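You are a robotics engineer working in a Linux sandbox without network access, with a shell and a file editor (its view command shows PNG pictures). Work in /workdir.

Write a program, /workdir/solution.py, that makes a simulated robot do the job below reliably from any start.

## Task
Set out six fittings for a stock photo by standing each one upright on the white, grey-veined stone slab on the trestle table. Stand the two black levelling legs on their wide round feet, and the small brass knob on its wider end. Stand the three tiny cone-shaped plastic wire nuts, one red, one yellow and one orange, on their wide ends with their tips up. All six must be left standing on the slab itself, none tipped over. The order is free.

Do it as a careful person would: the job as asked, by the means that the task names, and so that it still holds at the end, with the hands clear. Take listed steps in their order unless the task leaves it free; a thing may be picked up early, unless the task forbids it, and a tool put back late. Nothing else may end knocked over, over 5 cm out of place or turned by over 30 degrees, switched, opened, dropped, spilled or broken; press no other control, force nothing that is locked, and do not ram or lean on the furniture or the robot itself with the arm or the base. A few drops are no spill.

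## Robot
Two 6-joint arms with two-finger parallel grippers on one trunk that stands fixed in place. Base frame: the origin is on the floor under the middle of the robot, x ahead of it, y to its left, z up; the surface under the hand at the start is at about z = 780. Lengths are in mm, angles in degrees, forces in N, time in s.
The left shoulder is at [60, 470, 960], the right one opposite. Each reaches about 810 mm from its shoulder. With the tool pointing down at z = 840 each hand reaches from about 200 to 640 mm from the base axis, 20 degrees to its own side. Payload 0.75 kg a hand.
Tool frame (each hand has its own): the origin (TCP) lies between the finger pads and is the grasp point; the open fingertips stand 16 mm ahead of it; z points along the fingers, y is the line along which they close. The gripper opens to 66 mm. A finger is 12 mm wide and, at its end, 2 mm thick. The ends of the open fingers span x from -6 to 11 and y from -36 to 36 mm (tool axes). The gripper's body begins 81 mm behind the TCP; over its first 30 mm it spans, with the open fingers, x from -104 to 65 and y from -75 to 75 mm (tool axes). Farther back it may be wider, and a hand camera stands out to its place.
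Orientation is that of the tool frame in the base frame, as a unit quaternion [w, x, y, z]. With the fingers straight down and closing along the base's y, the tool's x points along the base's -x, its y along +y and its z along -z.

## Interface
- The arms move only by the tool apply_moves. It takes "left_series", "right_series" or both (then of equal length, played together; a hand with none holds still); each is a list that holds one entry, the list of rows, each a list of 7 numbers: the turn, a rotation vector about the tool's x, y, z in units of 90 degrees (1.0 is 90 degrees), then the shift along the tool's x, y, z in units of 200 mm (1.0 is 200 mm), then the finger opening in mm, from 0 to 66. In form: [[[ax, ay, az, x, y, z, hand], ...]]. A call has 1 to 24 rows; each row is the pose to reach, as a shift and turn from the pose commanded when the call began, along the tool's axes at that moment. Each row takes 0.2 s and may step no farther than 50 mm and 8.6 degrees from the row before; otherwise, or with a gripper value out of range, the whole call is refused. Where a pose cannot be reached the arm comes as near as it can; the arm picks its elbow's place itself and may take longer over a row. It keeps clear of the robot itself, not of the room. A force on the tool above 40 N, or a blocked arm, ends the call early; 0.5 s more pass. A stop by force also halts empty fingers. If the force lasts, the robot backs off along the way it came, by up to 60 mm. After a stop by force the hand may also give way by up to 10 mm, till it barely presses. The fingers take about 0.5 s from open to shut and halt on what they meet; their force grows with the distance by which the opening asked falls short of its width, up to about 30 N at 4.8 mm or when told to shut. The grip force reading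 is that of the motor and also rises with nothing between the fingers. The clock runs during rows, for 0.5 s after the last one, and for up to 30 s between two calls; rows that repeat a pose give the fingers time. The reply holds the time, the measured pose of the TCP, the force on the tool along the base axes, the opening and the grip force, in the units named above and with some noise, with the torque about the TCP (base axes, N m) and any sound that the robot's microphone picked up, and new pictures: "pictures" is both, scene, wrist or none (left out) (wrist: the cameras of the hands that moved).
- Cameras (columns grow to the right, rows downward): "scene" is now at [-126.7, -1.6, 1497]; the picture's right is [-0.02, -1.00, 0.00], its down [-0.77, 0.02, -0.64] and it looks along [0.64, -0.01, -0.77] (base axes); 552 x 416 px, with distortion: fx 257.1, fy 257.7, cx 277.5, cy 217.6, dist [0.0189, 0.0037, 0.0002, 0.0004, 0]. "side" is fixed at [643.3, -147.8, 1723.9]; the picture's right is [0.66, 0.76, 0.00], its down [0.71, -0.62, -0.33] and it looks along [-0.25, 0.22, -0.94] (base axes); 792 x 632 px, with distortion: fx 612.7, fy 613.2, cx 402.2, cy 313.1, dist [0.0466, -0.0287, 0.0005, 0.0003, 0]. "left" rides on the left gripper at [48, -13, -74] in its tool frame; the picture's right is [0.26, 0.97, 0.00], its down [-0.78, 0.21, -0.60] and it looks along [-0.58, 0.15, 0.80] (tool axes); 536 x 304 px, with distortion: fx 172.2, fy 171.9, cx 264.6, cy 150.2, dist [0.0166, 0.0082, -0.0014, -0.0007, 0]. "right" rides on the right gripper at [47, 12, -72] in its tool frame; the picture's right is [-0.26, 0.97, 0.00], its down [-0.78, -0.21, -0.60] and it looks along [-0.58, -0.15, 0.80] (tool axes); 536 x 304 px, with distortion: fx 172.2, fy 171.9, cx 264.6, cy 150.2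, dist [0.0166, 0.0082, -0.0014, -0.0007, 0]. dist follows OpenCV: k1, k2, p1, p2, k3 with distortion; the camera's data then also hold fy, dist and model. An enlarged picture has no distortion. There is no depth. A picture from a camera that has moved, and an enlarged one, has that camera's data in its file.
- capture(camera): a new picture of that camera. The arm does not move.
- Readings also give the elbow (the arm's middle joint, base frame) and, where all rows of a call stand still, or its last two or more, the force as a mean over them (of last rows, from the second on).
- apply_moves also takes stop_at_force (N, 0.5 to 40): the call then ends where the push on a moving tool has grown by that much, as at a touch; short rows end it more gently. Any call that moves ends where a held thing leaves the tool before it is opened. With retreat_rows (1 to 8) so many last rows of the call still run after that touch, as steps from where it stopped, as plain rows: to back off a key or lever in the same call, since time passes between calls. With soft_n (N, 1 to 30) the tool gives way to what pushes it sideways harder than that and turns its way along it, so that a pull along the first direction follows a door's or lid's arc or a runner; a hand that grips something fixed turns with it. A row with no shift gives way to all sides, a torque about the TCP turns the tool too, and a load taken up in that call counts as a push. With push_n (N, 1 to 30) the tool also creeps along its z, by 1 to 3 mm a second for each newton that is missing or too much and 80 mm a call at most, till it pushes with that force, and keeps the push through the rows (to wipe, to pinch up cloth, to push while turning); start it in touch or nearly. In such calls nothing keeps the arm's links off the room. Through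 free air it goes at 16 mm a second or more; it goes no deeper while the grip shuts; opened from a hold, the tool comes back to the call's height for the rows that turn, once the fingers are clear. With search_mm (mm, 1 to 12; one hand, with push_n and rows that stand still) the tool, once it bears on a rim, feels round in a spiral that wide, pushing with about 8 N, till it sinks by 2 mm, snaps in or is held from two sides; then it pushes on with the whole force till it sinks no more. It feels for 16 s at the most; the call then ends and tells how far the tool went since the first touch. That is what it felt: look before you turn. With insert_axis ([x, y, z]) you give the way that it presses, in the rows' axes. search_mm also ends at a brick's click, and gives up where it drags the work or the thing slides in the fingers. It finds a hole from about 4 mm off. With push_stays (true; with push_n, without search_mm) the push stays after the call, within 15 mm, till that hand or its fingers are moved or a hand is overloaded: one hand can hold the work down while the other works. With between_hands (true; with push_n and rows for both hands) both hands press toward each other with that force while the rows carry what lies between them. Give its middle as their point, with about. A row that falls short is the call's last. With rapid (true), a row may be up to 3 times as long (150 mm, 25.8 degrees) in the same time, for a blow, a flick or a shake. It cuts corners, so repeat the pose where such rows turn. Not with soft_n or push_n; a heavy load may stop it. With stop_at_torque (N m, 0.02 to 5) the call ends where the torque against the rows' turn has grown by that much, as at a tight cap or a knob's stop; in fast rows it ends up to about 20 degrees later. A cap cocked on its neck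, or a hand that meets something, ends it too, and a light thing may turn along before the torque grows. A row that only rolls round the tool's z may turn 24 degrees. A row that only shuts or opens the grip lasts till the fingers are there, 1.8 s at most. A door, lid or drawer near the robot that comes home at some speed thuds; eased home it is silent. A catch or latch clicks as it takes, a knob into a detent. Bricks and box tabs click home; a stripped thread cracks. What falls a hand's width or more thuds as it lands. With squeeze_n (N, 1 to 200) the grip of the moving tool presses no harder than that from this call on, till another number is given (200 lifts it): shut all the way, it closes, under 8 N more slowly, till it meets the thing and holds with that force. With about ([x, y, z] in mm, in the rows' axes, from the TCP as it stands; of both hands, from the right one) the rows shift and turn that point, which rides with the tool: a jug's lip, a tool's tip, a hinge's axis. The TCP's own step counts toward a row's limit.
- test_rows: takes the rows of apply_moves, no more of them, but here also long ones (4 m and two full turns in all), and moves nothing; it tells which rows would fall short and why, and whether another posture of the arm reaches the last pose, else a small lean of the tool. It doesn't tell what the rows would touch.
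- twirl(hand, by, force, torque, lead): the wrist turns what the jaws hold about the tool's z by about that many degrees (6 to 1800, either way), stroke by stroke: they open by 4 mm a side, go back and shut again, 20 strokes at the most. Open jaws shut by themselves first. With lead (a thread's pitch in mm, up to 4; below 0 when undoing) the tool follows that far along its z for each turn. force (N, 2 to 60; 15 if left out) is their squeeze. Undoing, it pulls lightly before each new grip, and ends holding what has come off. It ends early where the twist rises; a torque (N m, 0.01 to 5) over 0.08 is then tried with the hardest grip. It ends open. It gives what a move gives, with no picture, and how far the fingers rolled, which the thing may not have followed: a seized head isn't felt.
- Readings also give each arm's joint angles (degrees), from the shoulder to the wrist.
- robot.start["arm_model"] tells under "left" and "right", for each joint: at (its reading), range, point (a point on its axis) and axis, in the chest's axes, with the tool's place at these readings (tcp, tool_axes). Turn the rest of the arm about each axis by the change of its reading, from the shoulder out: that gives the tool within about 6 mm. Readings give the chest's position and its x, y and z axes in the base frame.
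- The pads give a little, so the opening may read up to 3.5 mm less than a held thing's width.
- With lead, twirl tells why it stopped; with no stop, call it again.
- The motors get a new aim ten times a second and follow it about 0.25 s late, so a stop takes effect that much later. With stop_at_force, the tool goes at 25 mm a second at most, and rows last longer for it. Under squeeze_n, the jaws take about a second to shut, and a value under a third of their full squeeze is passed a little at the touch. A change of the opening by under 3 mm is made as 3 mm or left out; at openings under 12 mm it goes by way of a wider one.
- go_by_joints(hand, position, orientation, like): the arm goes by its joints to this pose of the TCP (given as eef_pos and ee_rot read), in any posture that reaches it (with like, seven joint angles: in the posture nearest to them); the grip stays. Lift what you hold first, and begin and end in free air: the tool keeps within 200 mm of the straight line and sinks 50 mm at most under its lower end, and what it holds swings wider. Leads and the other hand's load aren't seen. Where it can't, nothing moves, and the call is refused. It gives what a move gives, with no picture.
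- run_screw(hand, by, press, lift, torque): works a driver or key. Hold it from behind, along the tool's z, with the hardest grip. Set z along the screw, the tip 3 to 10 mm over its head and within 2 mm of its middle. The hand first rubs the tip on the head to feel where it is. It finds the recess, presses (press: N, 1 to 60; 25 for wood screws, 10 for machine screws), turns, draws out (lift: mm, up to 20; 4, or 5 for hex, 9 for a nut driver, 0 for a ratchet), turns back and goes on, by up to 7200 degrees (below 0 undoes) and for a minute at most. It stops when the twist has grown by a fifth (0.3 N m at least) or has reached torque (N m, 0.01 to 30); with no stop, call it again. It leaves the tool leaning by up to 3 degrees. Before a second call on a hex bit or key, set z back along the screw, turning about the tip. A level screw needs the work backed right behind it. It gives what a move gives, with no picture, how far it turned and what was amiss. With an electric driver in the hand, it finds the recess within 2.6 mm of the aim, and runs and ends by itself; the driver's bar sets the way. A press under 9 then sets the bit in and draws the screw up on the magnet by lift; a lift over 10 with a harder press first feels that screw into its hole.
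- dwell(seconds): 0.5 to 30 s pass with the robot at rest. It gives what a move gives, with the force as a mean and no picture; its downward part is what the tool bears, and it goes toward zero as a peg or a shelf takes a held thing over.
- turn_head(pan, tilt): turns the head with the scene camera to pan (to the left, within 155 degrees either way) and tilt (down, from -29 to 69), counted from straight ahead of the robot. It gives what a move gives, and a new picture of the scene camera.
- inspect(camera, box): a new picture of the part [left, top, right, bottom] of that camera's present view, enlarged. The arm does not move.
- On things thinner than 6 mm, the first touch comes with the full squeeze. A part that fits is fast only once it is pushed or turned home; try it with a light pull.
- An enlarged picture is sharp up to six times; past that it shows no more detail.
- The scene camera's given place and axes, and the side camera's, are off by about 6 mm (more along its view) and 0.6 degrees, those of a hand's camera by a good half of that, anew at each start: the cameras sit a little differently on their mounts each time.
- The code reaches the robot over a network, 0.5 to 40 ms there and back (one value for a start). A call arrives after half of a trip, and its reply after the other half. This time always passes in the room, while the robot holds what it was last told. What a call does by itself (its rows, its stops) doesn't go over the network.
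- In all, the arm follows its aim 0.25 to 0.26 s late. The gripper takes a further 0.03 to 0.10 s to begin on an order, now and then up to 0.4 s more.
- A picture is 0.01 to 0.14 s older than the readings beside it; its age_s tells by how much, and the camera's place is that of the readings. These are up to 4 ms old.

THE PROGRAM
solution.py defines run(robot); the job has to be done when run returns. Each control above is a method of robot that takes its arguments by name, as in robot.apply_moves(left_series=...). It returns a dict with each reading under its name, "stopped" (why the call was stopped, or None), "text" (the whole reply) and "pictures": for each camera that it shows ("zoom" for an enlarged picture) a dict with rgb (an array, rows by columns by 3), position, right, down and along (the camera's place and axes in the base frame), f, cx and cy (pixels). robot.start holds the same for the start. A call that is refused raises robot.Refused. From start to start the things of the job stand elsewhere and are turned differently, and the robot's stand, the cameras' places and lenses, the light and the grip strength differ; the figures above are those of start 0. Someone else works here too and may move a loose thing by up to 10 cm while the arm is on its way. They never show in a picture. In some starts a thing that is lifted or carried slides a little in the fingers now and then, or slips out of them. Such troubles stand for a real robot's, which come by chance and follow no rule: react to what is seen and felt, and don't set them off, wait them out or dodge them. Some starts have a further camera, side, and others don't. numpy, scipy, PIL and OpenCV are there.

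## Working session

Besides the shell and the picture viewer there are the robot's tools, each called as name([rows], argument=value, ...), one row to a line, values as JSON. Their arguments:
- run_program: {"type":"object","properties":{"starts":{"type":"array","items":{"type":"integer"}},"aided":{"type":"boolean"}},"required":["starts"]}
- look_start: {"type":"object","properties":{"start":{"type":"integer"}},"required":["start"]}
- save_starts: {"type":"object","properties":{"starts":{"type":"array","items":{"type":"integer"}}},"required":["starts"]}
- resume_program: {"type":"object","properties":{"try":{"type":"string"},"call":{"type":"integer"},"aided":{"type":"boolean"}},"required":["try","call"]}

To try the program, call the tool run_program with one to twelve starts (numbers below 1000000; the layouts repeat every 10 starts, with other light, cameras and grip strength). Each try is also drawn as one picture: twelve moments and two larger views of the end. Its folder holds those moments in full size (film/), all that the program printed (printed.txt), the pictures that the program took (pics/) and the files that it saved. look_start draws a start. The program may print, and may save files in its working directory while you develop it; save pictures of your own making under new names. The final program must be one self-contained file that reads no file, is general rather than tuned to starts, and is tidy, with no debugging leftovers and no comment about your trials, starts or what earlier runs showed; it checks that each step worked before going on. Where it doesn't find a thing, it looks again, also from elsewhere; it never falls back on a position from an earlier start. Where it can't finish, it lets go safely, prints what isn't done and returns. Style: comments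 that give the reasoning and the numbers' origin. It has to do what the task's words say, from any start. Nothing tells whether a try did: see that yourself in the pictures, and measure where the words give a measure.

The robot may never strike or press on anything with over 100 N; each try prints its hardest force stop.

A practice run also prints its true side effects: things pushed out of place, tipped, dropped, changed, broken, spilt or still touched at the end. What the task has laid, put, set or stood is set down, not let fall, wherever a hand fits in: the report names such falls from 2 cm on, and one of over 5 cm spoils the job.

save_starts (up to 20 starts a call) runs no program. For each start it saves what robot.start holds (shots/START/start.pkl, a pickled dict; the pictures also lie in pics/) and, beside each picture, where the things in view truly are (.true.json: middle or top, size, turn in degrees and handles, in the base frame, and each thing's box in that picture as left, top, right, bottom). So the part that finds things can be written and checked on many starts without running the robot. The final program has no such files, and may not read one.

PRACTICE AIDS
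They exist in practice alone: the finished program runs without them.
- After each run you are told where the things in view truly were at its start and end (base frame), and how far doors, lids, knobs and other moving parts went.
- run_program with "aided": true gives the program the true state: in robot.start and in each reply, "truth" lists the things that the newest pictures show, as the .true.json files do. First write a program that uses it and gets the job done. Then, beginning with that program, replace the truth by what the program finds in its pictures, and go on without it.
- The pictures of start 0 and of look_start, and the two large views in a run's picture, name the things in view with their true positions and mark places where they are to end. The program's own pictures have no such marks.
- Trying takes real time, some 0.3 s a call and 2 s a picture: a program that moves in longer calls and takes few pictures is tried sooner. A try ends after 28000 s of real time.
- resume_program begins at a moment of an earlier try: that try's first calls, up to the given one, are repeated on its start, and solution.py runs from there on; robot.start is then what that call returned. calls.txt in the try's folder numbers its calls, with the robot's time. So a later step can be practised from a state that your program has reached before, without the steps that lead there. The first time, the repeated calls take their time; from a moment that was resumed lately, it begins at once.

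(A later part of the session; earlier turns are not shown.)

```bash
cd /workdir && cat src/c_find.py
```

```text
# ---------------------------------------------------------------- the things and how they look

# Points 15 mm apart on the part of the table that the arms can work on.
WORK_AREA = np.mgrid[250:850:15, -600:650:15, TABLE_Z:TABLE_Z + 1].reshape(3, -1).T
SLAB_HALF, SLAB_Z = np.array([180.0, 100.0]), TABLE_Z + 20    # its frame: top face's middle, x along it
SLAB = Solid([np.r_[box((-180, 180), (-100, 100), (-20, -2)), box((-178, 178), (-98, 98), (0,))]])


@dataclass(frozen=True, eq=False)
class Kind:
    """A fitting's shape, measured in hand camera pictures. Its frame: wide end's middle, z up."""
    solid: Solid
    height: float
    radius: float        # of the widest part
    lying: tuple         # on its side: the axis's angle from upright, and the wide end's middle over the ground
    balls: np.ndarray    # (x, y, z, radius) of balls that enclose it, for keeping clear
    grip_height: float   # the point on its axis that goes between the fingertips
    grip_width: float    # its width there
    least_score: float   # of a true sighting; look-alikes among the tools on the table stay below it


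NUT = Kind(
    Solid(turned_parts([(0, 7.6), (8.5, 7.1), (23.8, 3.8)]) + [box((-10.8, 10.8), (-0.9, 0.9), (2.6, 13.5))]),
    height=24, radius=11, lying=(99, 8.2), balls=np.array([(0, 0, 7, 11.5), (0, 0, 18, 7)]),
    grip_height=9.5, grip_width=14.5, least_score=0.62)
KNOB = Kind(
    Solid(turned_parts([(0, 11.9), (2.5, 14.7), (7.2, 15.5), (15.1, 5.8), (23.4, 5.8), (27.3, 8.9)])),
    height=28, radius=15.5, lying=(108, 17), balls=np.array([(0, 0, 6, 16), (0, 0, 22, 10.5)]),
    grip_height=22, grip_width=17.8, least_score=0.58)
LEG = Kind(
    Solid(turned_parts([(0, 29.6), (8, 29.6), (12.1, 10.5), (37, 13.6), (89.4, 13.6)])),
    height=90, radius=30, lying=(101, 30.5),
    balls=np.array([(0, 0, z, 15.5) for z in (20, 40, 60, 78)]
                   + [(*(22 * turn(2, a)[:2, 0]), 4, 10) for a in range(0, 360, 40)]),
    grip_height=60, grip_width=27, least_score=0.75)
# name: kind, how many, and the range of its tint (see Colours: red has 1.05, orange 0.43, brass 0.1, yellow 0)
WANTED = {
    "levelling leg": (LEG, 2, None),
    "brass knob": (KNOB, 1, (-0.4, 0.3)),
    "red wire nut": (NUT, 1, (0.75, 9.0)),
    "orange wire nut": (NUT, 1, (0.28, 0.62)),
    "yellow wire nut": (NUT, 1, (-0.4, 0.15)),
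}


@dataclass(eq=False)
class Thing:
    name: str
    pose: np.ndarray
    score: float = 0.0

    @property
    def kind(self):
        return WANTED[self.name][0]

    @property
    def upright(self):
        return self.pose[2, 2] > 0.9

    @property
    def middle(self):
        return self.pose[:3, 3] + self.pose[:3, 2] * self.kind.height / 2

    @property
    def grip_point(self):
        return self.pose[:3, 3] + self.pose[:3, 2] * self.kind.grip_height


def inside_by(slab, points):
    """How far points lie inside the slab's edges, seen from above (below 0: outside)."""
    beyond = abs((points - slab[:3, 3]) @ slab[:3, :2]) - SLAB_HALF
    return -np.linalg.norm(np.maximum(beyond, 0), axis=-1) - np.minimum(beyond.max(-1), 0)


def ramp(values, low, high):
    return np.clip((values - low) / (high - low), 0, 1)


def grown(mask, pixels):
    size = 2 * int(np.ceil(pixels)) + 1
    return cv2.dilate(mask.astype(np.uint8), cv2.getStructuringElement(cv2.MORPH_ELLIPSE, (size, size))) > 0


def wood_colour(view, points):
    """The table's colour in this camera, from points that mostly lie on its bare top."""
    pixels = np.stack([view.sample(view.rgb[..., channel], points) for channel in range(3)], -1) + 1
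    hue, warmth = np.log(pixels[:, 0] / pixels[:, 1]), np.log(pixels[:, 0] / pixels[:, 2])
    woody = (pixels[:, 0] > 70) & (hue > 0.05) & (hue < 0.45) & (warmth > 0.35) & (warmth < 1.15)
    if woody.sum() < 30:
        raise Setback("the table does not show")
    return np.median(pixels[woody], axis=0)


class Colours:
    """Maps from 0 to 1 of what a view shows. All colours count from the wood's, so the light drops out.

    In warmth, log(red / blue), the stone lies about 0.5 below the wood and the small fittings 0.5 or
    more above it; the legs have under a third of its brightness.
    """

    def __init__(self, view, wood):
        rgb = cv2.GaussianBlur(view.rgb, (0, 0), 0.7)
        red, green, blue = np.moveaxis((rgb + 6) / (wood + 6), -1, 0).astype(np.float32)
        self.warmth = np.log(red / blue)
        self.tint = np.log(red / green) / np.maximum(self.warmth, 0.2)
        self.dark = ramp(rgb.max(-1) / np.percentile(rgb[::3, ::3, 0], 80), 0.5, 0.34)
        self.stone = ramp(self.warmth, -0.12, -0.3) * (1 - self.dark)
        self.vivid = ramp(self.warmth, 0.2, 0.4)
        self.wood = ramp(abs(self.warmth), 0.25, 0.15) * (1 - self.dark)
        # For edges, sums of the channels serve best: blur does not shift their steepest point.
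        self.vivid_edges = view.rgb[..., 0] * wood[2] / wood[0] - view.rgb[..., 2]

    def of(self, name):
        """Where the picture has this thing's colour."""
        if WANTED[name][0] is LEG:
            return self.dark
        low, high = WANTED[name][2]
        return self.vivid * ramp(self.tint, low - 0.1, low) * ramp(self.tint, high + 0.1, high)


# ---------------------------------------------------------------- finding the slab and the fittings

def search_slab(view, colours):
    """The slab's rough pose: the best stone rectangle with no stone round it, in a map seen from above."""
    cell, count, middle = 5, 280, np.array([600.0, 0, SLAB_Z])
    grid = np.moveaxis(np.mgrid[:count, :count, :1], 0, -1)[:, :, 0] * cell - np.array([1, 1, 0]) * cell * count / 2
    inner, outer = (tuple(int(n) | 1 for n in (2 * SLAB_HALF[::-1] + rim) / cell) for rim in (0, 50))
    best = (0, None)
    for heading in range(0, 180, 3):
        points = middle + grid @ turn(2, heading).T
        stone = view.sample(colours.stone, points)
        within, around = (cv2.boxFilter(stone, -1, size, normalize=False) for size in (inner, outer))
        score = within / np.prod(inner) - (around - within) / (np.prod(outer) - np.prod(inner))
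        peak = np.unravel_index(score.argmax(), score.shape)
        if score[peak] > best[0]:
            best = (score[peak], pose_of(points[peak], turn(2, heading)))
    return best[1] if best[0] > 0.4 else None


def fit_slab(view, colours, guess, spread):
    """The slab's pose from its edges against the wood, and the share of them that showed."""
    covered = grown(np.maximum(colours.dark, colours.vivid) > 0.5, 3)
    view = View(view.rgb, view.pose, view.focal, view.centre, view.hidden | covered)
    return fit_outline(view, ramp(colours.warmth, 0.05, -0.35), SLAB, guess, guess[:3, 3], spread, [24, 24, 16, 10, 6, 4, 3])


RESTING_SPREAD = [8, 8, 5, 1, 1, 20]    # what is unsure about the pose of a thing at rest, as in fit_outline


def resting_poses(kind, lying):
    """Ways in which a thing may rest on the ground at the origin, its middle right over that."""
    if not lying:
        return [pose_of(rotation=turn(2, wings)) for wings in (range(0, 180, 20) if kind is NUT else [0])]
    tilt, height = kind.lying
    on_side = pose_of((-kind.height / 2, 0, height), turn(1, tilt) @ turn(2, 90))
    return [pose_of(rotation=turn(2, heading)) @ on_side for heading in range(0, 360, 20)]


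def template(view, kind, pose):
    """Weights that sum to 1 over a thing's shape and to -2 over a rim from 1 to 4 mm round it."""
    shape = kind.solid.mask(view, pose)
    scale = view.scale(pose[:3, 3])
    rim = grown(shape, 4 * scale) & ~grown(shape, 0.7 * scale) & ~view.hidden
    inside = shape & ~view.hidden
    return (inside / max(inside.sum(), 0.4 * shape.sum(), 1) - 2 * rim / max(rim.sum(), 1)).astype(np.float32)


def refine(view, wood, thing, spread):
    """The thing fitted to its outline, scored by how well its colour fills that and ends there."""
    kind, scale = thing.kind, view.scale(thing.middle)
    view, _ = view.part(view.project(thing.middle), scale * (kind.height * 0.75 + 14))
    colours = Colours(view, wood)
    reaches = [max(2.0, scale * reach) for reach in (3, 2, 1.2, 0.8)]
    image = -view.rgb[..., 0] if kind is LEG else colours.vivid_edges
    pose, _ = fit_outline(view, image, kind.solid, thing.pose, thing.grip_point, spread, reaches)
    return Thing(thing.name, pose, float((template(view, kind, pose) * colours.of(thing.name)).sum()))


def match(view, patch, name, pixel, ground, lying):
    """Slide the thing's shapes over the colour map round a pixel, and give the best match."""
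    kind, best = WANTED[name][0], Thing(name, np.eye(4), -1.0)
    middle = view.on_level(pixel, ground + (kind.lying[1] if lying else kind.height / 2))
    half = view.scale(middle) * (kind.height * 0.75 + 8)
    small, window = view.part(pixel, half)
    wide, wide_window = view.part(pixel, 1.8 * half)
    for resting in resting_poses(kind, lying):
        pose = shifted(resting, np.r_[middle[:2], ground])
        scores = cv2.matchTemplate(patch[wide_window], template(small, kind, pose), cv2.TM_CCORR)
        _, score, _, corner = cv2.minMaxLoc(scores)
        if score > best.score:
            moved = view.on_level(pixel + corner + small.centre - wide.centre, middle[2])
            best = Thing(name, shifted(pose, moved - middle), score)
    return best


def candidates(view, wood, colours, name, slab, near, radius):
    """Everything in the view that could be this thing, resting within radius of the point near."""
    kind, patch, found = WANTED[name][0], colours.of(name).astype(np.float32), []
    # The fattest spots of the colour map are tried in turn; each is then rubbed out.
    fatness = cv2.distanceTransform((cv2.GaussianBlur(patch, (0, 0), 1) > 0.5).astype(np.uint8), cv2.DIST_L2, 3)
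    rows, columns = np.nonzero((fatness >= cv2.dilate(fatness, np.ones((5, 5)))) & (fatness > 1.5))
    pixels = np.c_[columns, rows][np.argsort(-fatness[rows, columns])].astype(float)
    tried = []
    for pixel in pixels:
        spot = view.on_level(pixel, TABLE_Z + 12)
        fat = fatness[int(pixel[1]), int(pixel[0])] / view.scale(spot)
        if (np.linalg.norm((spot - near)[:2]) > radius or not 0.25 < fat / kind.radius < 1.6
                or any(np.linalg.norm(spot - other) < 0.9 * kind.radius for other in tried)):
            continue
        tried.append(spot)
        for lying in (False, True):
            thing = match(view, patch, name, pixel, SLAB_Z, lying)
            if inside_by(slab, thing.middle) < 0:
                thing = match(view, patch, name, pixel, TABLE_Z, lying)
            if thing.score > 0.3:
                found.append(refine(view, wood, thing, RESTING_SPREAD))
                if found[-1].score > 0.8:
                    break
    return found


def sight(view, wood, names, slab, near, radius):
    """The things of these names that a view shows. Where two would take the same place, the better fit counts."""
    # Seen from above at a slant, a thing lying with its top pointing away has nearly the outline of
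    # an upright one; so a lying pose has to fit clearly better.
    colours = Colours(view, wood)
    found = [thing for name in names for thing in candidates(view, wood, colours, name, slab, near, radius)]
    things = []
    for thing in sorted(found, key=lambda thing: -thing.score - 0.06 * thing.upright):
        if (thing.score > thing.kind.least_score
                and sum(other.name == thing.name for other in things) < WANTED[thing.name][1]
                and all(np.linalg.norm(view.project(other.middle) - view.project(thing.middle))
                        > view.scale(thing.middle) * min(other.kind.radius, thing.kind.radius) for other in things)):
            things.append(thing)
    return things
```

```bash
cd /workdir && cat src/d_arm.py
```

```text
# ---------------------------------------------------------------- the arms

# Links as robot.start["arm_model"] gives them: the upper arm (its elbow is set off by 11.2 degrees),
# the forearm up to the wrist's middle, and the hand from there to the TCP.
UPPER_ARM, ELBOW_OFFSET, FOREARM, HAND = 305.85, 11.227, 300.0, 199.7
# The joints' ranges, less room for the commands that lead them. The wrist is kept from straightening,
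# where small moves of the tool take large ones of the joints, and so is the elbow, where besides the
# joints' friction reads as a force on the tool large enough to stop the arm.
JOINT_LOW = np.array([-100, -80, 35, -120, 10, -165])
JOINT_HIGH = np.array([130, 66, 165, 120, 115, 165])
PARKED = np.array([-10.0, -15, 100, 0, 70, 0])    # raised, and out of the head camera's view of the table
OPEN = 66.0
PINCH = np.array([3.3, 0, 13])    # the middle of the fingertips' faces, which meet a thing first


def fingers(opening, length=40):
    """The ends of the two fingers in the tool's frame: wedges, as measured in the hand cameras."""
    tip = np.array([(8.35, 0.06, 16), (8.35, 1.65, 16), (-1.32, -0.15, 15.4), (-1.32, 1.44, 15.4)])
    flare = np.array([(0.19, 0.11, -1), (0.19, 0.47, -1), (-0.38, 0.11, -1), (-0.38, 0.47, -1)])
    wedge = np.r_[tip, tip + length * flare] + [0, opening / 2, 0]
    return Solid([wedge, wedge * [1, -1, 1]])


def lead(joints):
    """How far a command has to lead each joint (degrees): to bear gravity, and to overcome friction.

    Fitted to commanded and measured angles over the workspace; it is the same for both arms.
    """
    upper, fore, hand = np.sin(np.radians(np.cumsum(joints[[1, 2, 4]]) + [ELBOW_OFFSET, 0, 0]))
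    gravity = [-0.03, -1.365 * upper - 0.396 * fore - 0.451 * hand, -0.673 * fore + 0.642 * hand, 0, -0.45 * hand, 0.1]
    return np.array(gravity), np.array([0.15, 0.585 + 0.908 * upper, 0.42, 0.22, 0.38, 0.25])


class Arm:
    """One arm with its hand camera. Poses are true ones, in the survey's frame, unless called readings."""

    def __init__(self, robot, side):
        self.robot, self.side = robot, side
        self.sign = -1 if side == "left" else 1
        self.shoulder = np.array([60.0, -470 * self.sign, 960])
        self.camera = Camera(robot, side)
        self.reply, self.opening = robot.start, OPEN
        self.command = self.reading    # what the next rows count from
        self.camera_in_tool = np.linalg.inv(self.reading) @ camera_pose(robot.start["pictures"][side])
        # The readings are off by up to 1 cm and 6 degrees, nearly alike all over the table.
        self.shift, self.tilt = np.zeros(3), np.eye(3)
        self.finger_fit, self.wood = 0.0, None

    @property
    def reading(self):
        w, x, y, z = self.reply[self.side + "_ee_rot"]
        return pose_of(self.reply[self.side + "_eef_pos"], Rotation.from_quat([x, y, z, w]).as_matrix())

    @property
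    def pose(self):
        return pose_of(self.reading[:3, 3] + self.shift, self.tilt @ self.reading[:3, :3])

    @property
    def joints(self):
        return self.joints_at(self.pose)

    @property
    def width(self):
        return self.reply[self.side + "_gripper_width"]

    def reading_at(self, joints):
        waist = turn(2, self.sign * joints[0])
        upper, fore = waist @ turn(1, joints[1] + ELBOW_OFFSET), waist @ turn(1, joints[1] + joints[2])
        axes = fore @ turn(2, self.sign * joints[3]) @ turn(1, joints[4]) @ turn(2, self.sign * joints[5])
        return pose_of(self.shoulder + UPPER_ARM * upper[:, 2] + FOREARM * fore[:, 2] + HAND * axes[:, 2], axes)

    def joints_at(self, pose):
        """Joint angles with the elbow up; beyond its reach the arm is stretched toward the pose."""
        axes = self.tilt.T @ pose[..., :3, :3]
        wrist = pose[..., :3, 3] - self.shift - HAND * axes[..., 2] - self.shoulder
        span = np.linalg.norm(wrist, axis=-1)

        def angle(cosine):
            return np.degrees(np.arccos(np.clip(cosine, -1, 1)))

        waist, slope = heading_of(wrist), angle(wrist[..., 2] / span)
        upper = slope - angle((span ** 2 + UPPER_ARM ** 2 - FOREARM ** 2) / (2 * UPPER_ARM * span)) - ELBOW_OFFSET
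        fore = slope + angle((span ** 2 + FOREARM ** 2 - UPPER_ARM ** 2) / (2 * FOREARM * span))
        rest = turn(1, -fore) @ turn(2, -waist) @ axes
        return np.stack([self.sign * waist, upper, fore - upper, self.sign * heading_of(rest[..., :, 2]),
                         angle(rest[..., 2, 2]), self.sign * heading_of(rest[..., 2, :] * [-1, 1, 1])], -1)

    def slack(self, pose):
        """Degrees left to the nearest joint bound; below 0 the pose is out of reach."""
        joints = self.joints_at(pose)
        return np.minimum(joints - JOINT_LOW, JOINT_HIGH - joints).min(-1)

    def accept(self, reply, command):
        self.reply, self.command = reply, command
        if reply["stopped"]:
            self.command = self.reading    # the robot has given up its command for the measured pose
            raise Setback(reply["stopped"])

    def swing(self, joints):
        """A long move high over the table, by the joints."""
        gravity, friction = lead(joints)
        joints = joints + gravity + friction * np.clip(joints - self.joints, -1, 1)
        command = self.reading_at(joints)
        orientation = np.roll(Rotation.from_matrix(command[:3, :3]).as_quat(), 1)
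        self.accept(self.robot.go_by_joints(hand=self.side, position=command[:3, 3].tolist(),
                                            orientation=orientation.tolist(), like=np.insert(joints, 2, 0).tolist()), command)

    def send(self, commands, **options):
        steps = np.linalg.inv(self.command) @ commands
        spins = Rotation.from_matrix(steps[:, :3, :3]).as_rotvec() / (np.pi / 2)
        rows = np.c_[spins, steps[:, :3, 3] / 200, np.full(len(steps), self.opening)]
        self.accept(self.robot.apply_moves(**{self.side + "_series": [rows.tolist()]}, **options), commands[-1])

    def play(self, path):
        """Command these joint angles one after the other, a row for each (more if a row is too long)."""
        commands = [self.command]
        for joints in path:
            commands.extend(between(commands[-1], self.reading_at(joints), 48, 8.3))
        for first in range(1, len(commands), 24):
            self.send(np.array(commands[first:first + 24]))

    def glide(self, *goals, step=12):
        """Follow straight lines through the goals, step mm a row, to within a millimetre or two.

        Each joint's command leads it by its friction; the last row takes that lead away again, so
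        that the arm rests without creeping.
        """
        poses = [self.pose]
        for goal in goals:
            poses.extend(between(poses[-1], goal, step, 4))
        path = self.joints_at(np.array(poses))
        low, high = np.minimum(JOINT_LOW - 8, path[0] - 1), np.maximum(JOINT_HIGH + 3, path[0] + 1)
        if (path < low).any() or (path > high).any():
            raise Setback(f"the {self.side} arm cannot follow that way")
        commands = []
        for before, joints in zip(path, path[1:]):
            gravity, friction = lead(joints)
            commands.append(joints + gravity + friction * np.clip((joints - before) / 0.05, -1, 1))
        self.play(commands + [commands[-1], path[-1] + gravity])

    def touch_down(self, most):
        """Sink till something bears the hand up, most mm at the most, and tell whether that happened.

        The force readings drown a light touch in friction, but the joints are soft (0.46 N a mm): the
        shoulder alone is lowered, and when the tool has fallen 5 mm behind it presses with about 2 N.
        """
        joints, start = self.joints, self.pose[2, 3]
        gravity, friction = lead(joints)
        lever = np.linalg.norm((self.pose[:3, 3] - self.shoulder)[:2])
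        behind = 0.0
        for asked in np.arange(2, most + 8, 2):
            self.play([joints + gravity + np.eye(6)[1] * (friction[1] + np.degrees(asked / lever))])
            behind = asked - (start - self.pose[2, 3])
            if behind > 5:
                break
        self.play([self.joints + gravity])
        return behind > 5

    def set_fingers(self, opening, rows=2, **options):
        self.opening = float(opening)
        self.send(np.array([self.command] * rows), **options)

    def look(self, point, width):
        """A hand camera picture of a point, about width mm high at its distance."""
        local = carried(np.linalg.inv(self.pose @ self.camera_in_tool @ self.camera.mount), point[None])[0]
        view = self.camera.zoom(local, self.camera.size[1] * local[2] / (self.camera.focal * width))
        view.pose = self.pose @ np.linalg.inv(self.reading) @ view.pose
        # Beyond 70 mm the fingers are out of the picture; 1 mm is added round them for blur.
        view.hidden = grown(fingers(self.width, 70).mask(view, self.pose), view.scale(self.pose[:3, 3]))
        return view

    def find_camera(self):
        """The camera sits up to 12 mm off its given place; the fingertips in its picture tell where."""
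        view = self.look(carried(self.pose, 3 * UP[None])[0], 56)
        view.hidden[:] = False
        seen, share = fit_outline(view, -view.rgb[..., 0], fingers(self.width), self.pose, self.pose[:3, 3],
                                  [6, 6, 6, 0.01, 0.01, 0.01], [40, 30, 20, 12, 8, 5, 4])
        if share > self.finger_fit:
            self.finger_fit = share
            self.camera.mount = self.camera.mount @ pose_of((self.pose - seen)[:3, 3] @ view.pose[:3, :3])

    def align(self, slab):
        """Look at the slab, whose pose the survey gives, and so learn how the readings are off."""
        toward = turn(2, heading_of(slab[:3, 3] - self.shoulder))[:, 0]
        # From 210 mm above it and 260 mm short of its middle, all of it shows above the fingertips.
        pose = pose_of(slab[:3, 3] + 210 * UP - 260 * toward, pointing(heading_of(toward), 33))
        while self.joints_at(pose)[2] < 55:
            pose = shifted(pose, -10 * toward)
        self.swing(self.joints_at(pose))
        self.find_camera()
        view = self.look(slab[:3, 3], 2000)
        self.wood = wood_colour(view, WORK_AREA[abs(inside_by(slab, WORK_AREA) + 70) < 40])
        seen, share = fit_slab(view, Colours(view, self.wood), slab, [20, 20, 20, 4, 4, 4])
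        true = slab @ np.linalg.inv(seen) @ self.pose
        if share < 0.8 or np.linalg.norm((true - self.reading)[:3, 3]) > 60:
            raise Setback(f"the {self.side} hand camera does not find the slab")
        self.shift, self.tilt = (true - self.reading)[:3, 3], true[:3, :3] @ self.reading[:3, :3].T
```

```bash
cd /workdir && cat src/e_plan.py src/f_job.py
```

```text
# ---------------------------------------------------------------- planning

CARRY_Z = SLAB_Z + 17    # a carried thing's underside: just clear of the slab, so that it cannot fall far
HIGH_Z = 945             # the TCP's height for long moves: the hand clears a leg that stands on the slab
LEANS = (8, 16, 24, 31, 38, 45)    # the farther the hand leans outward, the farther it reaches


def hand_balls(arm, opening):
    """(x, y, z, radius) of balls that enclose the hand, in the tool's frame; the fingertips come first."""
    finger = [(3, 2, 10, 7), (1, 6, -3, 11), (0, 11, -20, 15), (0, 17, -42, 19), (0, 18, -66, 22)]
    return np.array(
        [(x, side * (y + opening / 2), z, radius) for x, y, z, radius in finger for side in (1, -1)]
        + [(50, 13 * arm.sign, -78, 16), (47, 13 * arm.sign, -100, 19)]      # the camera on its stalk
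        + [(0, y, -99, 28) for y in (-55, -28, 0, 28, 55)]                   # the fingers' rail
        + [(-48, 0, -108, 28), (-82, 0, -106, 28)]                           # the bracket opposite the camera
        + [(0, 0, z, 46) for z in (-135, -175, -215)], float)


def placed_balls(pose, balls):
    return np.c_[carried(pose, balls[:, :3]), balls[:, 3]]


def backed(pose, distance):
    """The tool drawn back along its fingers."""
    return shifted(pose, -pose[..., :3, 2] * np.asarray(distance)[..., None])


def hovering(pose):
    return backed(pose, (HIGH_Z - pose[..., 2, 3]) / -pose[..., 2, 2])


def way_in(poses):
    """Poses along the straight way between each pose and the height for long moves (a new last axis)."""
    poses = poses[..., None, :, :]
    return shifted(poses, (hovering(poses) - poses)[..., :3, 3] * np.array([0, 0.12, 0.25, 0.45, 0.7, 1])[:, None])


def opening_for(kind):
    return kind.grip_width + 24


def grasp_pose(thing, axes):
    """The tool's pose, with these axes, that has the thing between the fingertips."""
    return pose_of(thing.grip_point - axes @ PINCH, axes)


def resting_on(spots, axes, kind, hold):
    """Tool poses with these axes at which the thing, held as hold, has just come down on the spots."""
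    lowest = (axes[..., 2, :] @ carried(hold, kind.solid.points).T).min(-1)
    middle = axes @ carried(hold, kind.height / 2 * UP[None])[0]
    return pose_of(spots - middle * [1, 1, 0] - lowest[..., None] * UP, axes)


@dataclass
class Scene:
    slab: np.ndarray
    things: list
    clutter: np.ndarray    # balls round whatever else lies on the table
    bare: np.ndarray       # spots on the table with nothing near them
    eye: np.ndarray        # where the head camera is

    def ground(self, point):
        return SLAB_Z if inside_by(self.slab, point) > 0 else TABLE_Z

    def is_done(self, thing):
        """It stands with all of its wide end on the slab's top."""
        return thing.upright and inside_by(self.slab, thing.pose[:3, 3]) > thing.kind.radius + 2

    def after(self, move):
        return replace(self, things=[move.result if thing is move.thing else thing for thing in self.things])

    def obstacles(self, thing):
        return np.concatenate([placed_balls(other.pose, other.kind.balls) for other in self.things if other is not thing]
                              + [self.clutter, [(0, 0, 0, 0)]])

    def room(self, poses, balls, thing, low=0, on_slab=False):
        """The least gap between the balls, carried at each pose, and everything but the thing.

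        The first low balls may come down to the surface on which the thing rests. Heights are known
        better than places, so 7 mm less is enough over the table and the slab.
        """
        centres, radii = carried(poses, balls[:, :3]), balls[:, 3]
        flat, obstacles = centres.reshape(-1, 3), self.obstacles(thing)
        near = ((obstacles[:, :3] > flat.min(0) - 110) & (obstacles[:, :3] < flat.max(0) + 110)).all(1)
        gaps = (cdist(flat, obstacles[near, :3]) - obstacles[near, 3]).min(1, initial=999).reshape(centres.shape[:-1])
        to_slab = np.hypot(np.minimum(inside_by(self.slab, centres), 0), np.maximum(centres[..., 2] - SLAB_Z, 0)) + 7
        to_table = centres[..., 2] - TABLE_Z + 7
        to_table[..., :low] = 999
        if on_slab:
            to_slab[..., :low] = 999
        return (np.minimum(gaps, np.minimum(to_slab, to_table)) - radii).min(-1)

    def spacing(self, spots, thing):
        """The gap between the thing, put on each spot, and the others as the head camera sees them."""
        def shadow(kind, places):
            away = (places - self.eye) * [1, 1, 0] * kind.height / (self.eye[2] - SLAB_Z - kind.height)
            return places[..., None, :2] + away[..., None, :2] * np.linspace(0, 1, 5)[:, None]

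        def radii(kind):
            return np.r_[kind.radius, np.full(4, min(kind.radius, 14))]

        gaps = np.full(len(spots), 999.0)
        for other in self.things:
            if other is not thing:
                apart = np.linalg.norm(shadow(thing.kind, spots)[:, :, None] - shadow(other.kind, other.middle), axis=-1)
                gaps = np.minimum(gaps, (apart - radii(thing.kind)[:, None] - radii(other.kind)).min((1, 2)))
        return gaps

    def slab_spots(self, kind):
        """Spots about 15 mm apart on which the thing stays at least 11 mm inside the slab's edges."""
        along, across = (np.linspace(-half, half, int(half / 7.5) + 1) for half in SLAB_HALF - kind.radius - 11)
        return carried(self.slab, box(along, across, (0,)))


@dataclass
class Move:
    thing: Thing
    arm: Arm
    grasp: np.ndarray    # the tool's pose as it takes the thing,
    way: list            # those through which it carries it,
    place: np.ndarray    # and that at which it lets go
    spot: np.ndarray
    cost: float

    @property
    def result(self):
        return Thing(self.thing.name, self.place @ np.linalg.inv(self.grasp) @ self.thing.pose)


def strain(arm, poses):
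    """A cost for postures near the arm's bounds, above all a stretched elbow; infinite out of reach."""
    joints = arm.joints_at(poses)
    slack = np.minimum(joints - JOINT_LOW, JOINT_HIGH - joints).min(-1)
    cost = 2.5 * ramp(joints[..., 2], 55, 35) + ramp(slack, 12, 0) + (joints[..., 3] / 70) ** 2
    return np.where(slack >= 0, cost, np.inf)


def grasps(scene, arm, thing, lean, margin):
    """The tool poses with this lean at which the arm can take the thing, with their costs, best first."""
    headings = heading_of(thing.middle - arm.shoulder) + np.arange(-90, 91, 10)
    poses = grasp_pose(thing, pointing(headings, lean))
    costs = strain(arm, way_in(poses)).max(-1)
    poses, costs = poses[np.isfinite(costs)], costs[np.isfinite(costs)]
    if len(poses):
        room = scene.room(way_in(poses), hand_balls(arm, opening_for(thing.kind)), thing, 4,
                          scene.ground(thing.middle) == SLAB_Z).min(-1)
        poses, costs = poses[room > margin], (costs + 2 * ramp(room, 25, 5))[room > margin]
    return [(costs[k], poses[k]) for k in np.argsort(costs)]


def carrying_way(scene, arm, thing, grasp, place, spot, margin):
    """Poses that lift the thing, carry it clear of everything and end over its place; or None."""
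    hold = np.linalg.inv(grasp) @ thing.pose
    balls = np.r_[placed_balls(hold, thing.kind.balls), hand_balls(arm, thing.kind.grip_width)]
    low = len(thing.kind.balls) + 4
    start = shifted(grasp, (CARRY_Z - scene.ground(thing.middle)) * UP)
    end = shifted(place, (CARRY_Z - spot[2]) * UP)
    span = (end - start)[:3, 3]
    aside = np.cross(UP, span) / (np.linalg.norm(span) + 1e-6)
    halves = between(start, end, np.linalg.norm(span) / 3.99 + 1e-6, 999)
    detours = [[shifted(halves[k], aside * offset)] for offset in (40, -40, 80, -80, 130, -130) for k in (1, 0, 2)]
    for detour in [[]] + detours:
        way = [start] + detour + [end]
        poses = np.concatenate([between(a, b, 12, 6) for a, b in zip([grasp] + way, way + [place])])
        if arm.slack(poses).min() > -1 and scene.room(poses, balls, thing, low, True).min() > margin:
            return way
    return None


def best_move(scene, arms, thing, spots, liking, margin):
    """The cheapest way to put the thing on one of the spots, or None. liking only steers the choice."""
    kind, gaps = thing.kind, scene.spacing(spots, thing)
    spot_costs = (1.5 * ramp(gaps, 45, 15) + 2 * ramp(abs(inside_by(scene.slab, spots)) - kind.radius, 30, 10)
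                  + np.linalg.norm(spots - thing.middle, axis=1) / 400)
    spots, spot_costs, liking = spots[gaps > margin], spot_costs[gaps > margin], liking[gaps > margin]
    options = []
    for arm in arms:
        for lean in LEANS:
            picks = grasps(scene, arm, thing, lean, margin)
            if not picks or not len(spots):
                continue
            hold = np.linalg.inv(picks[0][1]) @ thing.pose
            headings = heading_of(spots - arm.shoulder) + np.array([0, -20, 20, -45, 45])[:, None]
            places = resting_on(spots, pointing(headings, lean), kind, hold)
            costs = picks[0][0] + strain(arm, places) + spot_costs + 1.5 * (lean / 45) ** 2
            options += [(costs[h, s] + liking[s], costs[h, s], arm, picks, places[h, s], spots[s])
                        for h, s in zip(*np.nonzero(np.isfinite(costs)))]
    options.sort(key=lambda option: option[0])
    tries = 0
    for _, cost, arm, picks, place, spot in options[:1500]:
        balls = hand_balls(arm, opening_for(kind))
        if scene.room(way_in(place), balls, thing, 4, spot[2] == SLAB_Z).min() < margin or arm.slack(way_in(place)).min() < 0:
            continue
        pick_cost, grasp = picks[tries // 2 % len(picks)]
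        way = carrying_way(scene, arm, thing, grasp, place, spot, margin)
        if way is not None:
            return Move(thing, arm, grasp, way, place, spot, cost + pick_cost - picks[0][0] + 0.5 * (len(way) - 2))
        tries += 1
        if tries > 12:
            break
    return None


def trial_plan(scene, arms, wishes, margin):
    """Move the things one by one in the wished order, each near its wished spot; put off what is blocked."""
    moves, wishes = [], list(wishes)
    while True:
        for wish in wishes:
            thing, aim, pull = wish
            spots = scene.slab_spots(thing.kind)
            move = best_move(scene, arms, thing, spots, pull * np.linalg.norm(spots - aim, axis=1), margin)
            if move is not None:
                moves.append(move)
                scene = scene.after(move)
                wishes = [other for other in wishes if other is not wish]
                break
        else:
            return moves


def plan(scene, arms, earlier, random, margin):
    """The best of several trial plans. What is placed first must not bar the way for the rest."""
    todo = [thing for thing in scene.things if not scene.is_done(thing)]
    # The first trial follows the earlier plan, as far as that is still good for the things as they are now.
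    kept = [(thing, move.spot, 0.05) for move in earlier for thing in todo
            if thing.name == move.thing.name and np.linalg.norm(thing.middle - move.thing.middle) < 20]
    plans = []
    for trial in range(20):
        wishes = kept if trial == 0 else []
        # Legs are in the way of everything else, so they mostly go first.
        rest = sorted((thing for thing in todo if all(thing is not wish[0] for wish in wishes)),
                      key=lambda thing: random.random() - 0.6 * (thing.kind is LEG))
        wishes = wishes + [(thing, random.choice(scene.slab_spots(thing.kind)), random.uniform(0, 0.015)) for thing in rest]
        plans.append(trial_plan(scene, arms, wishes, margin))
        if sum(len(moves) == len(todo) for moves in plans) >= (4 if len(kept) == len(todo) else 12):
            break
    return min(plans, key=lambda moves: sum(move.cost - 100 for move in moves))


# ---------------------------------------------------------------- the survey

class Head:
    def __init__(self, robot):
        self.robot, self.camera = robot, Camera(robot, "scene")
        self.pose, self.wood, self.levelled = None, None, False
        self.supports = []    # places known to have the table under them

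    def turn(self, pan, tilt):
        self.pose = camera_pose(self.robot.turn_head(pan=pan, tilt=tilt)["pictures"]["scene"])

    def survey(self):
        # At a focal length of 1000 px a millimetre takes about a pixel, which shows a wire nut's shape.
        view = self.camera.mosaic(self.pose, WORK_AREA, 1000)
        self.wood = wood_colour(view, WORK_AREA)
        colours = Colours(view, self.wood)
        slab = search_slab(view, colours)
        if slab is None:
            raise Setback("the slab does not show")
        seen, _ = fit_slab(view, colours, slab, [15, 15, 0.1, 0.01, 0.01, 3] if self.levelled else [15, 15, 15, 0.6, 0.6, 3])
        slab = pose_of(np.r_[seen[:2, 3], SLAB_Z], turn(2, heading_of(seen[:3, 0])))
        if not self.levelled:
            # The slab is level and of a known size, which takes most of the error out of the camera's pose.
            true = slab @ np.linalg.inv(seen) @ view.pose
            self.camera.mount, view.pose, self.levelled = np.linalg.inv(view.pose) @ true, true, True
        things = sight(view, self.wood, WANTED, slab, WORK_AREA.mean(0), 750)
        return Scene(slab, things, *self.rest_of_table(view, colours, slab, things), view.pose[:3, 3])

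    def rest_of_table(self, view, colours, slab, things):
        """Balls round the dark tools on the table, and the bare spots between the slab and the fittings."""
        self.supports += [thing.middle for thing in things] + list(carried(slab, SLAB.points))
        known = np.any([SLAB.mask(view, slab)] + [thing.kind.solid.mask(view, thing.pose) for thing in things], axis=0)
        known = view.sample(grown(known, 5).astype(np.float32), WORK_AREA) > 0
        wood = view.sample(colours.wood, WORK_AREA) > 0.5
        dark = view.sample(cv2.erode(view.rgb[..., 0], np.ones((3, 3))), WORK_AREA, 255) < 0.45 * self.wood[0]
        hull = cv2.convexHull(np.array(self.supports, np.float32)[:, :2].copy())
        depth = np.array([cv2.pointPolygonTest(hull, (x, y), True) for x, y, _ in WORK_AREA])
        clutter = WORK_AREA[dark & ~known & (depth > -150) & (WORK_AREA[:, 0] > hull[:, 0, 0].min() - 15)]
        taken = WORK_AREA[~wood & ~known]
        bare = (depth > 0) & (inside_by(slab, WORK_AREA) < -50) & (cdist(WORK_AREA, taken).min(1, initial=999) > 50)
        # Nothing that lies on this table is over 60 mm high near the fittings.
        return np.c_[clutter + 38 * UP, np.full(len(clutter), 22)], WORK_AREA[bare]


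# ---------------------------------------------------------------- moving one thing

def close_view(arm, thing):
    return arm.look(thing.middle, 1.1 * thing.kind.height + 50)


def find_again(arm, scene, thing):
    """The thing as the hand camera sees it, near where it should be."""
    seen = sight(close_view(arm, thing), arm.wood, [thing.name], scene.slab, thing.middle, thing.kind.height / 2 + 30)
    seen = [other for other in seen if np.linalg.norm(other.middle - thing.middle) < 22 and other.upright == thing.upright]
    if not seen:
        raise Setback(f"the {thing.name} is not as it was")
    return seen[0]


def follow(arm, thing):
    """The thing's pose brought up to date from nearer by."""
    seen = refine(close_view(arm, thing), arm.wood, thing, [4, 4, 3, 1, 1, 10])
    if seen.score < 0.5:
        raise Setback(f"the {thing.name} is no longer before the fingers")
    return seen


def take(scene, move):
    """Go in along the fingers, correcting the aim by the hand camera, and grip. Gives the thing as last seen."""
    arm, kind, axes = move.arm, move.thing.kind, move.grasp[:3, :3]
    arm.swing(arm.joints_at(hovering(move.grasp)))
    arm.set_fingers(opening_for(kind))
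    thing = find_again(arm, scene, move.thing)
    for distance in (50, 16, 0, 0, 0):
        arm.glide(backed(grasp_pose(thing, axes), distance), step=12 if distance > 20 else 5)
        thing = follow(arm, thing)
        miss = (grasp_pose(thing, axes) - arm.pose)[:3, 3]
        if distance == 0 and np.linalg.norm(miss) < 1.6:
            break
    if np.linalg.norm(miss) > 3.5:
        raise Setback(f"the fingers do not get round the {thing.name}")
    arm.set_fingers(0, rows=6, squeeze_n=15)
    if arm.width < 0.5 * kind.grip_width:
        raise Setback(f"the fingers missed the {thing.name}")
    return thing


def check_hold(arm, name, hold):
    """The held thing's pose in the tool's frame, as it is now."""
    thing = Thing(name, arm.pose @ hold)
    if arm.width < 0.4 * thing.kind.grip_width:
        raise Setback(f"the {name} has slipped out of the fingers")
    view = close_view(arm, thing)
    for _ in range(2):
        thing = refine(view, arm.wood, thing, [4, 4, 4, 8, 8, 25])
    return np.linalg.inv(arm.pose) @ thing.pose


def carry_out(scene, move):
    arm, kind, name = move.arm, move.thing.kind, move.thing.name
    thing = take(scene, move)
    hold = np.linalg.inv(arm.pose) @ thing.pose
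    arm.glide(shifted(arm.pose, (move.way[0] - move.grasp)[:3, 3]), step=6)
    hold = check_hold(arm, name, hold)
    arm.glide(*move.way[1:])
    hold = check_hold(arm, name, hold)
    place = resting_on(move.spot, move.place[:3, :3], kind, hold)
    arm.glide(shifted(place, 9 * UP), step=4)
    arm.touch_down(22)
    hold = check_hold(arm, name, hold)
    thing = Thing(name, arm.pose @ hold)
    arm.set_fingers(arm.width + 5)
    arm.set_fingers(opening_for(kind))
    arm.glide(backed(arm.pose, 40), step=5)
    arm.glide(hovering(arm.pose))
    find_again(arm, scene, thing)


def withdraw(arm):
    """Let go, draw back along the fingers and park."""
    if arm.pose[2, 3] < HIGH_Z - 10:
        if arm.opening < 30:
            arm.touch_down(50)
            arm.set_fingers(50)
        arm.glide(hovering(arm.pose))
    arm.swing(PARKED)


def run(robot):
    arms, head = [Arm(robot, "left"), Arm(robot, "right")], Head(robot)
    random, moves = np.random.default_rng(1), []
    for arm in arms:
        arm.find_camera()
        arm.swing(PARKED)
    head.turn(0, 48)
    scene = head.survey()
    for arm in arms:
        arm.align(scene.slab)
        arm.swing(PARKED)
    for _ in range(10):
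        scene = head.survey()
        moves = plan(scene, arms, moves, random, 12)
        if not moves:
            break
        move = moves.pop(0)
        try:
            carry_out(scene, move)
        except Setback as setback:
            print(setback)
        withdraw(move.arm)
```

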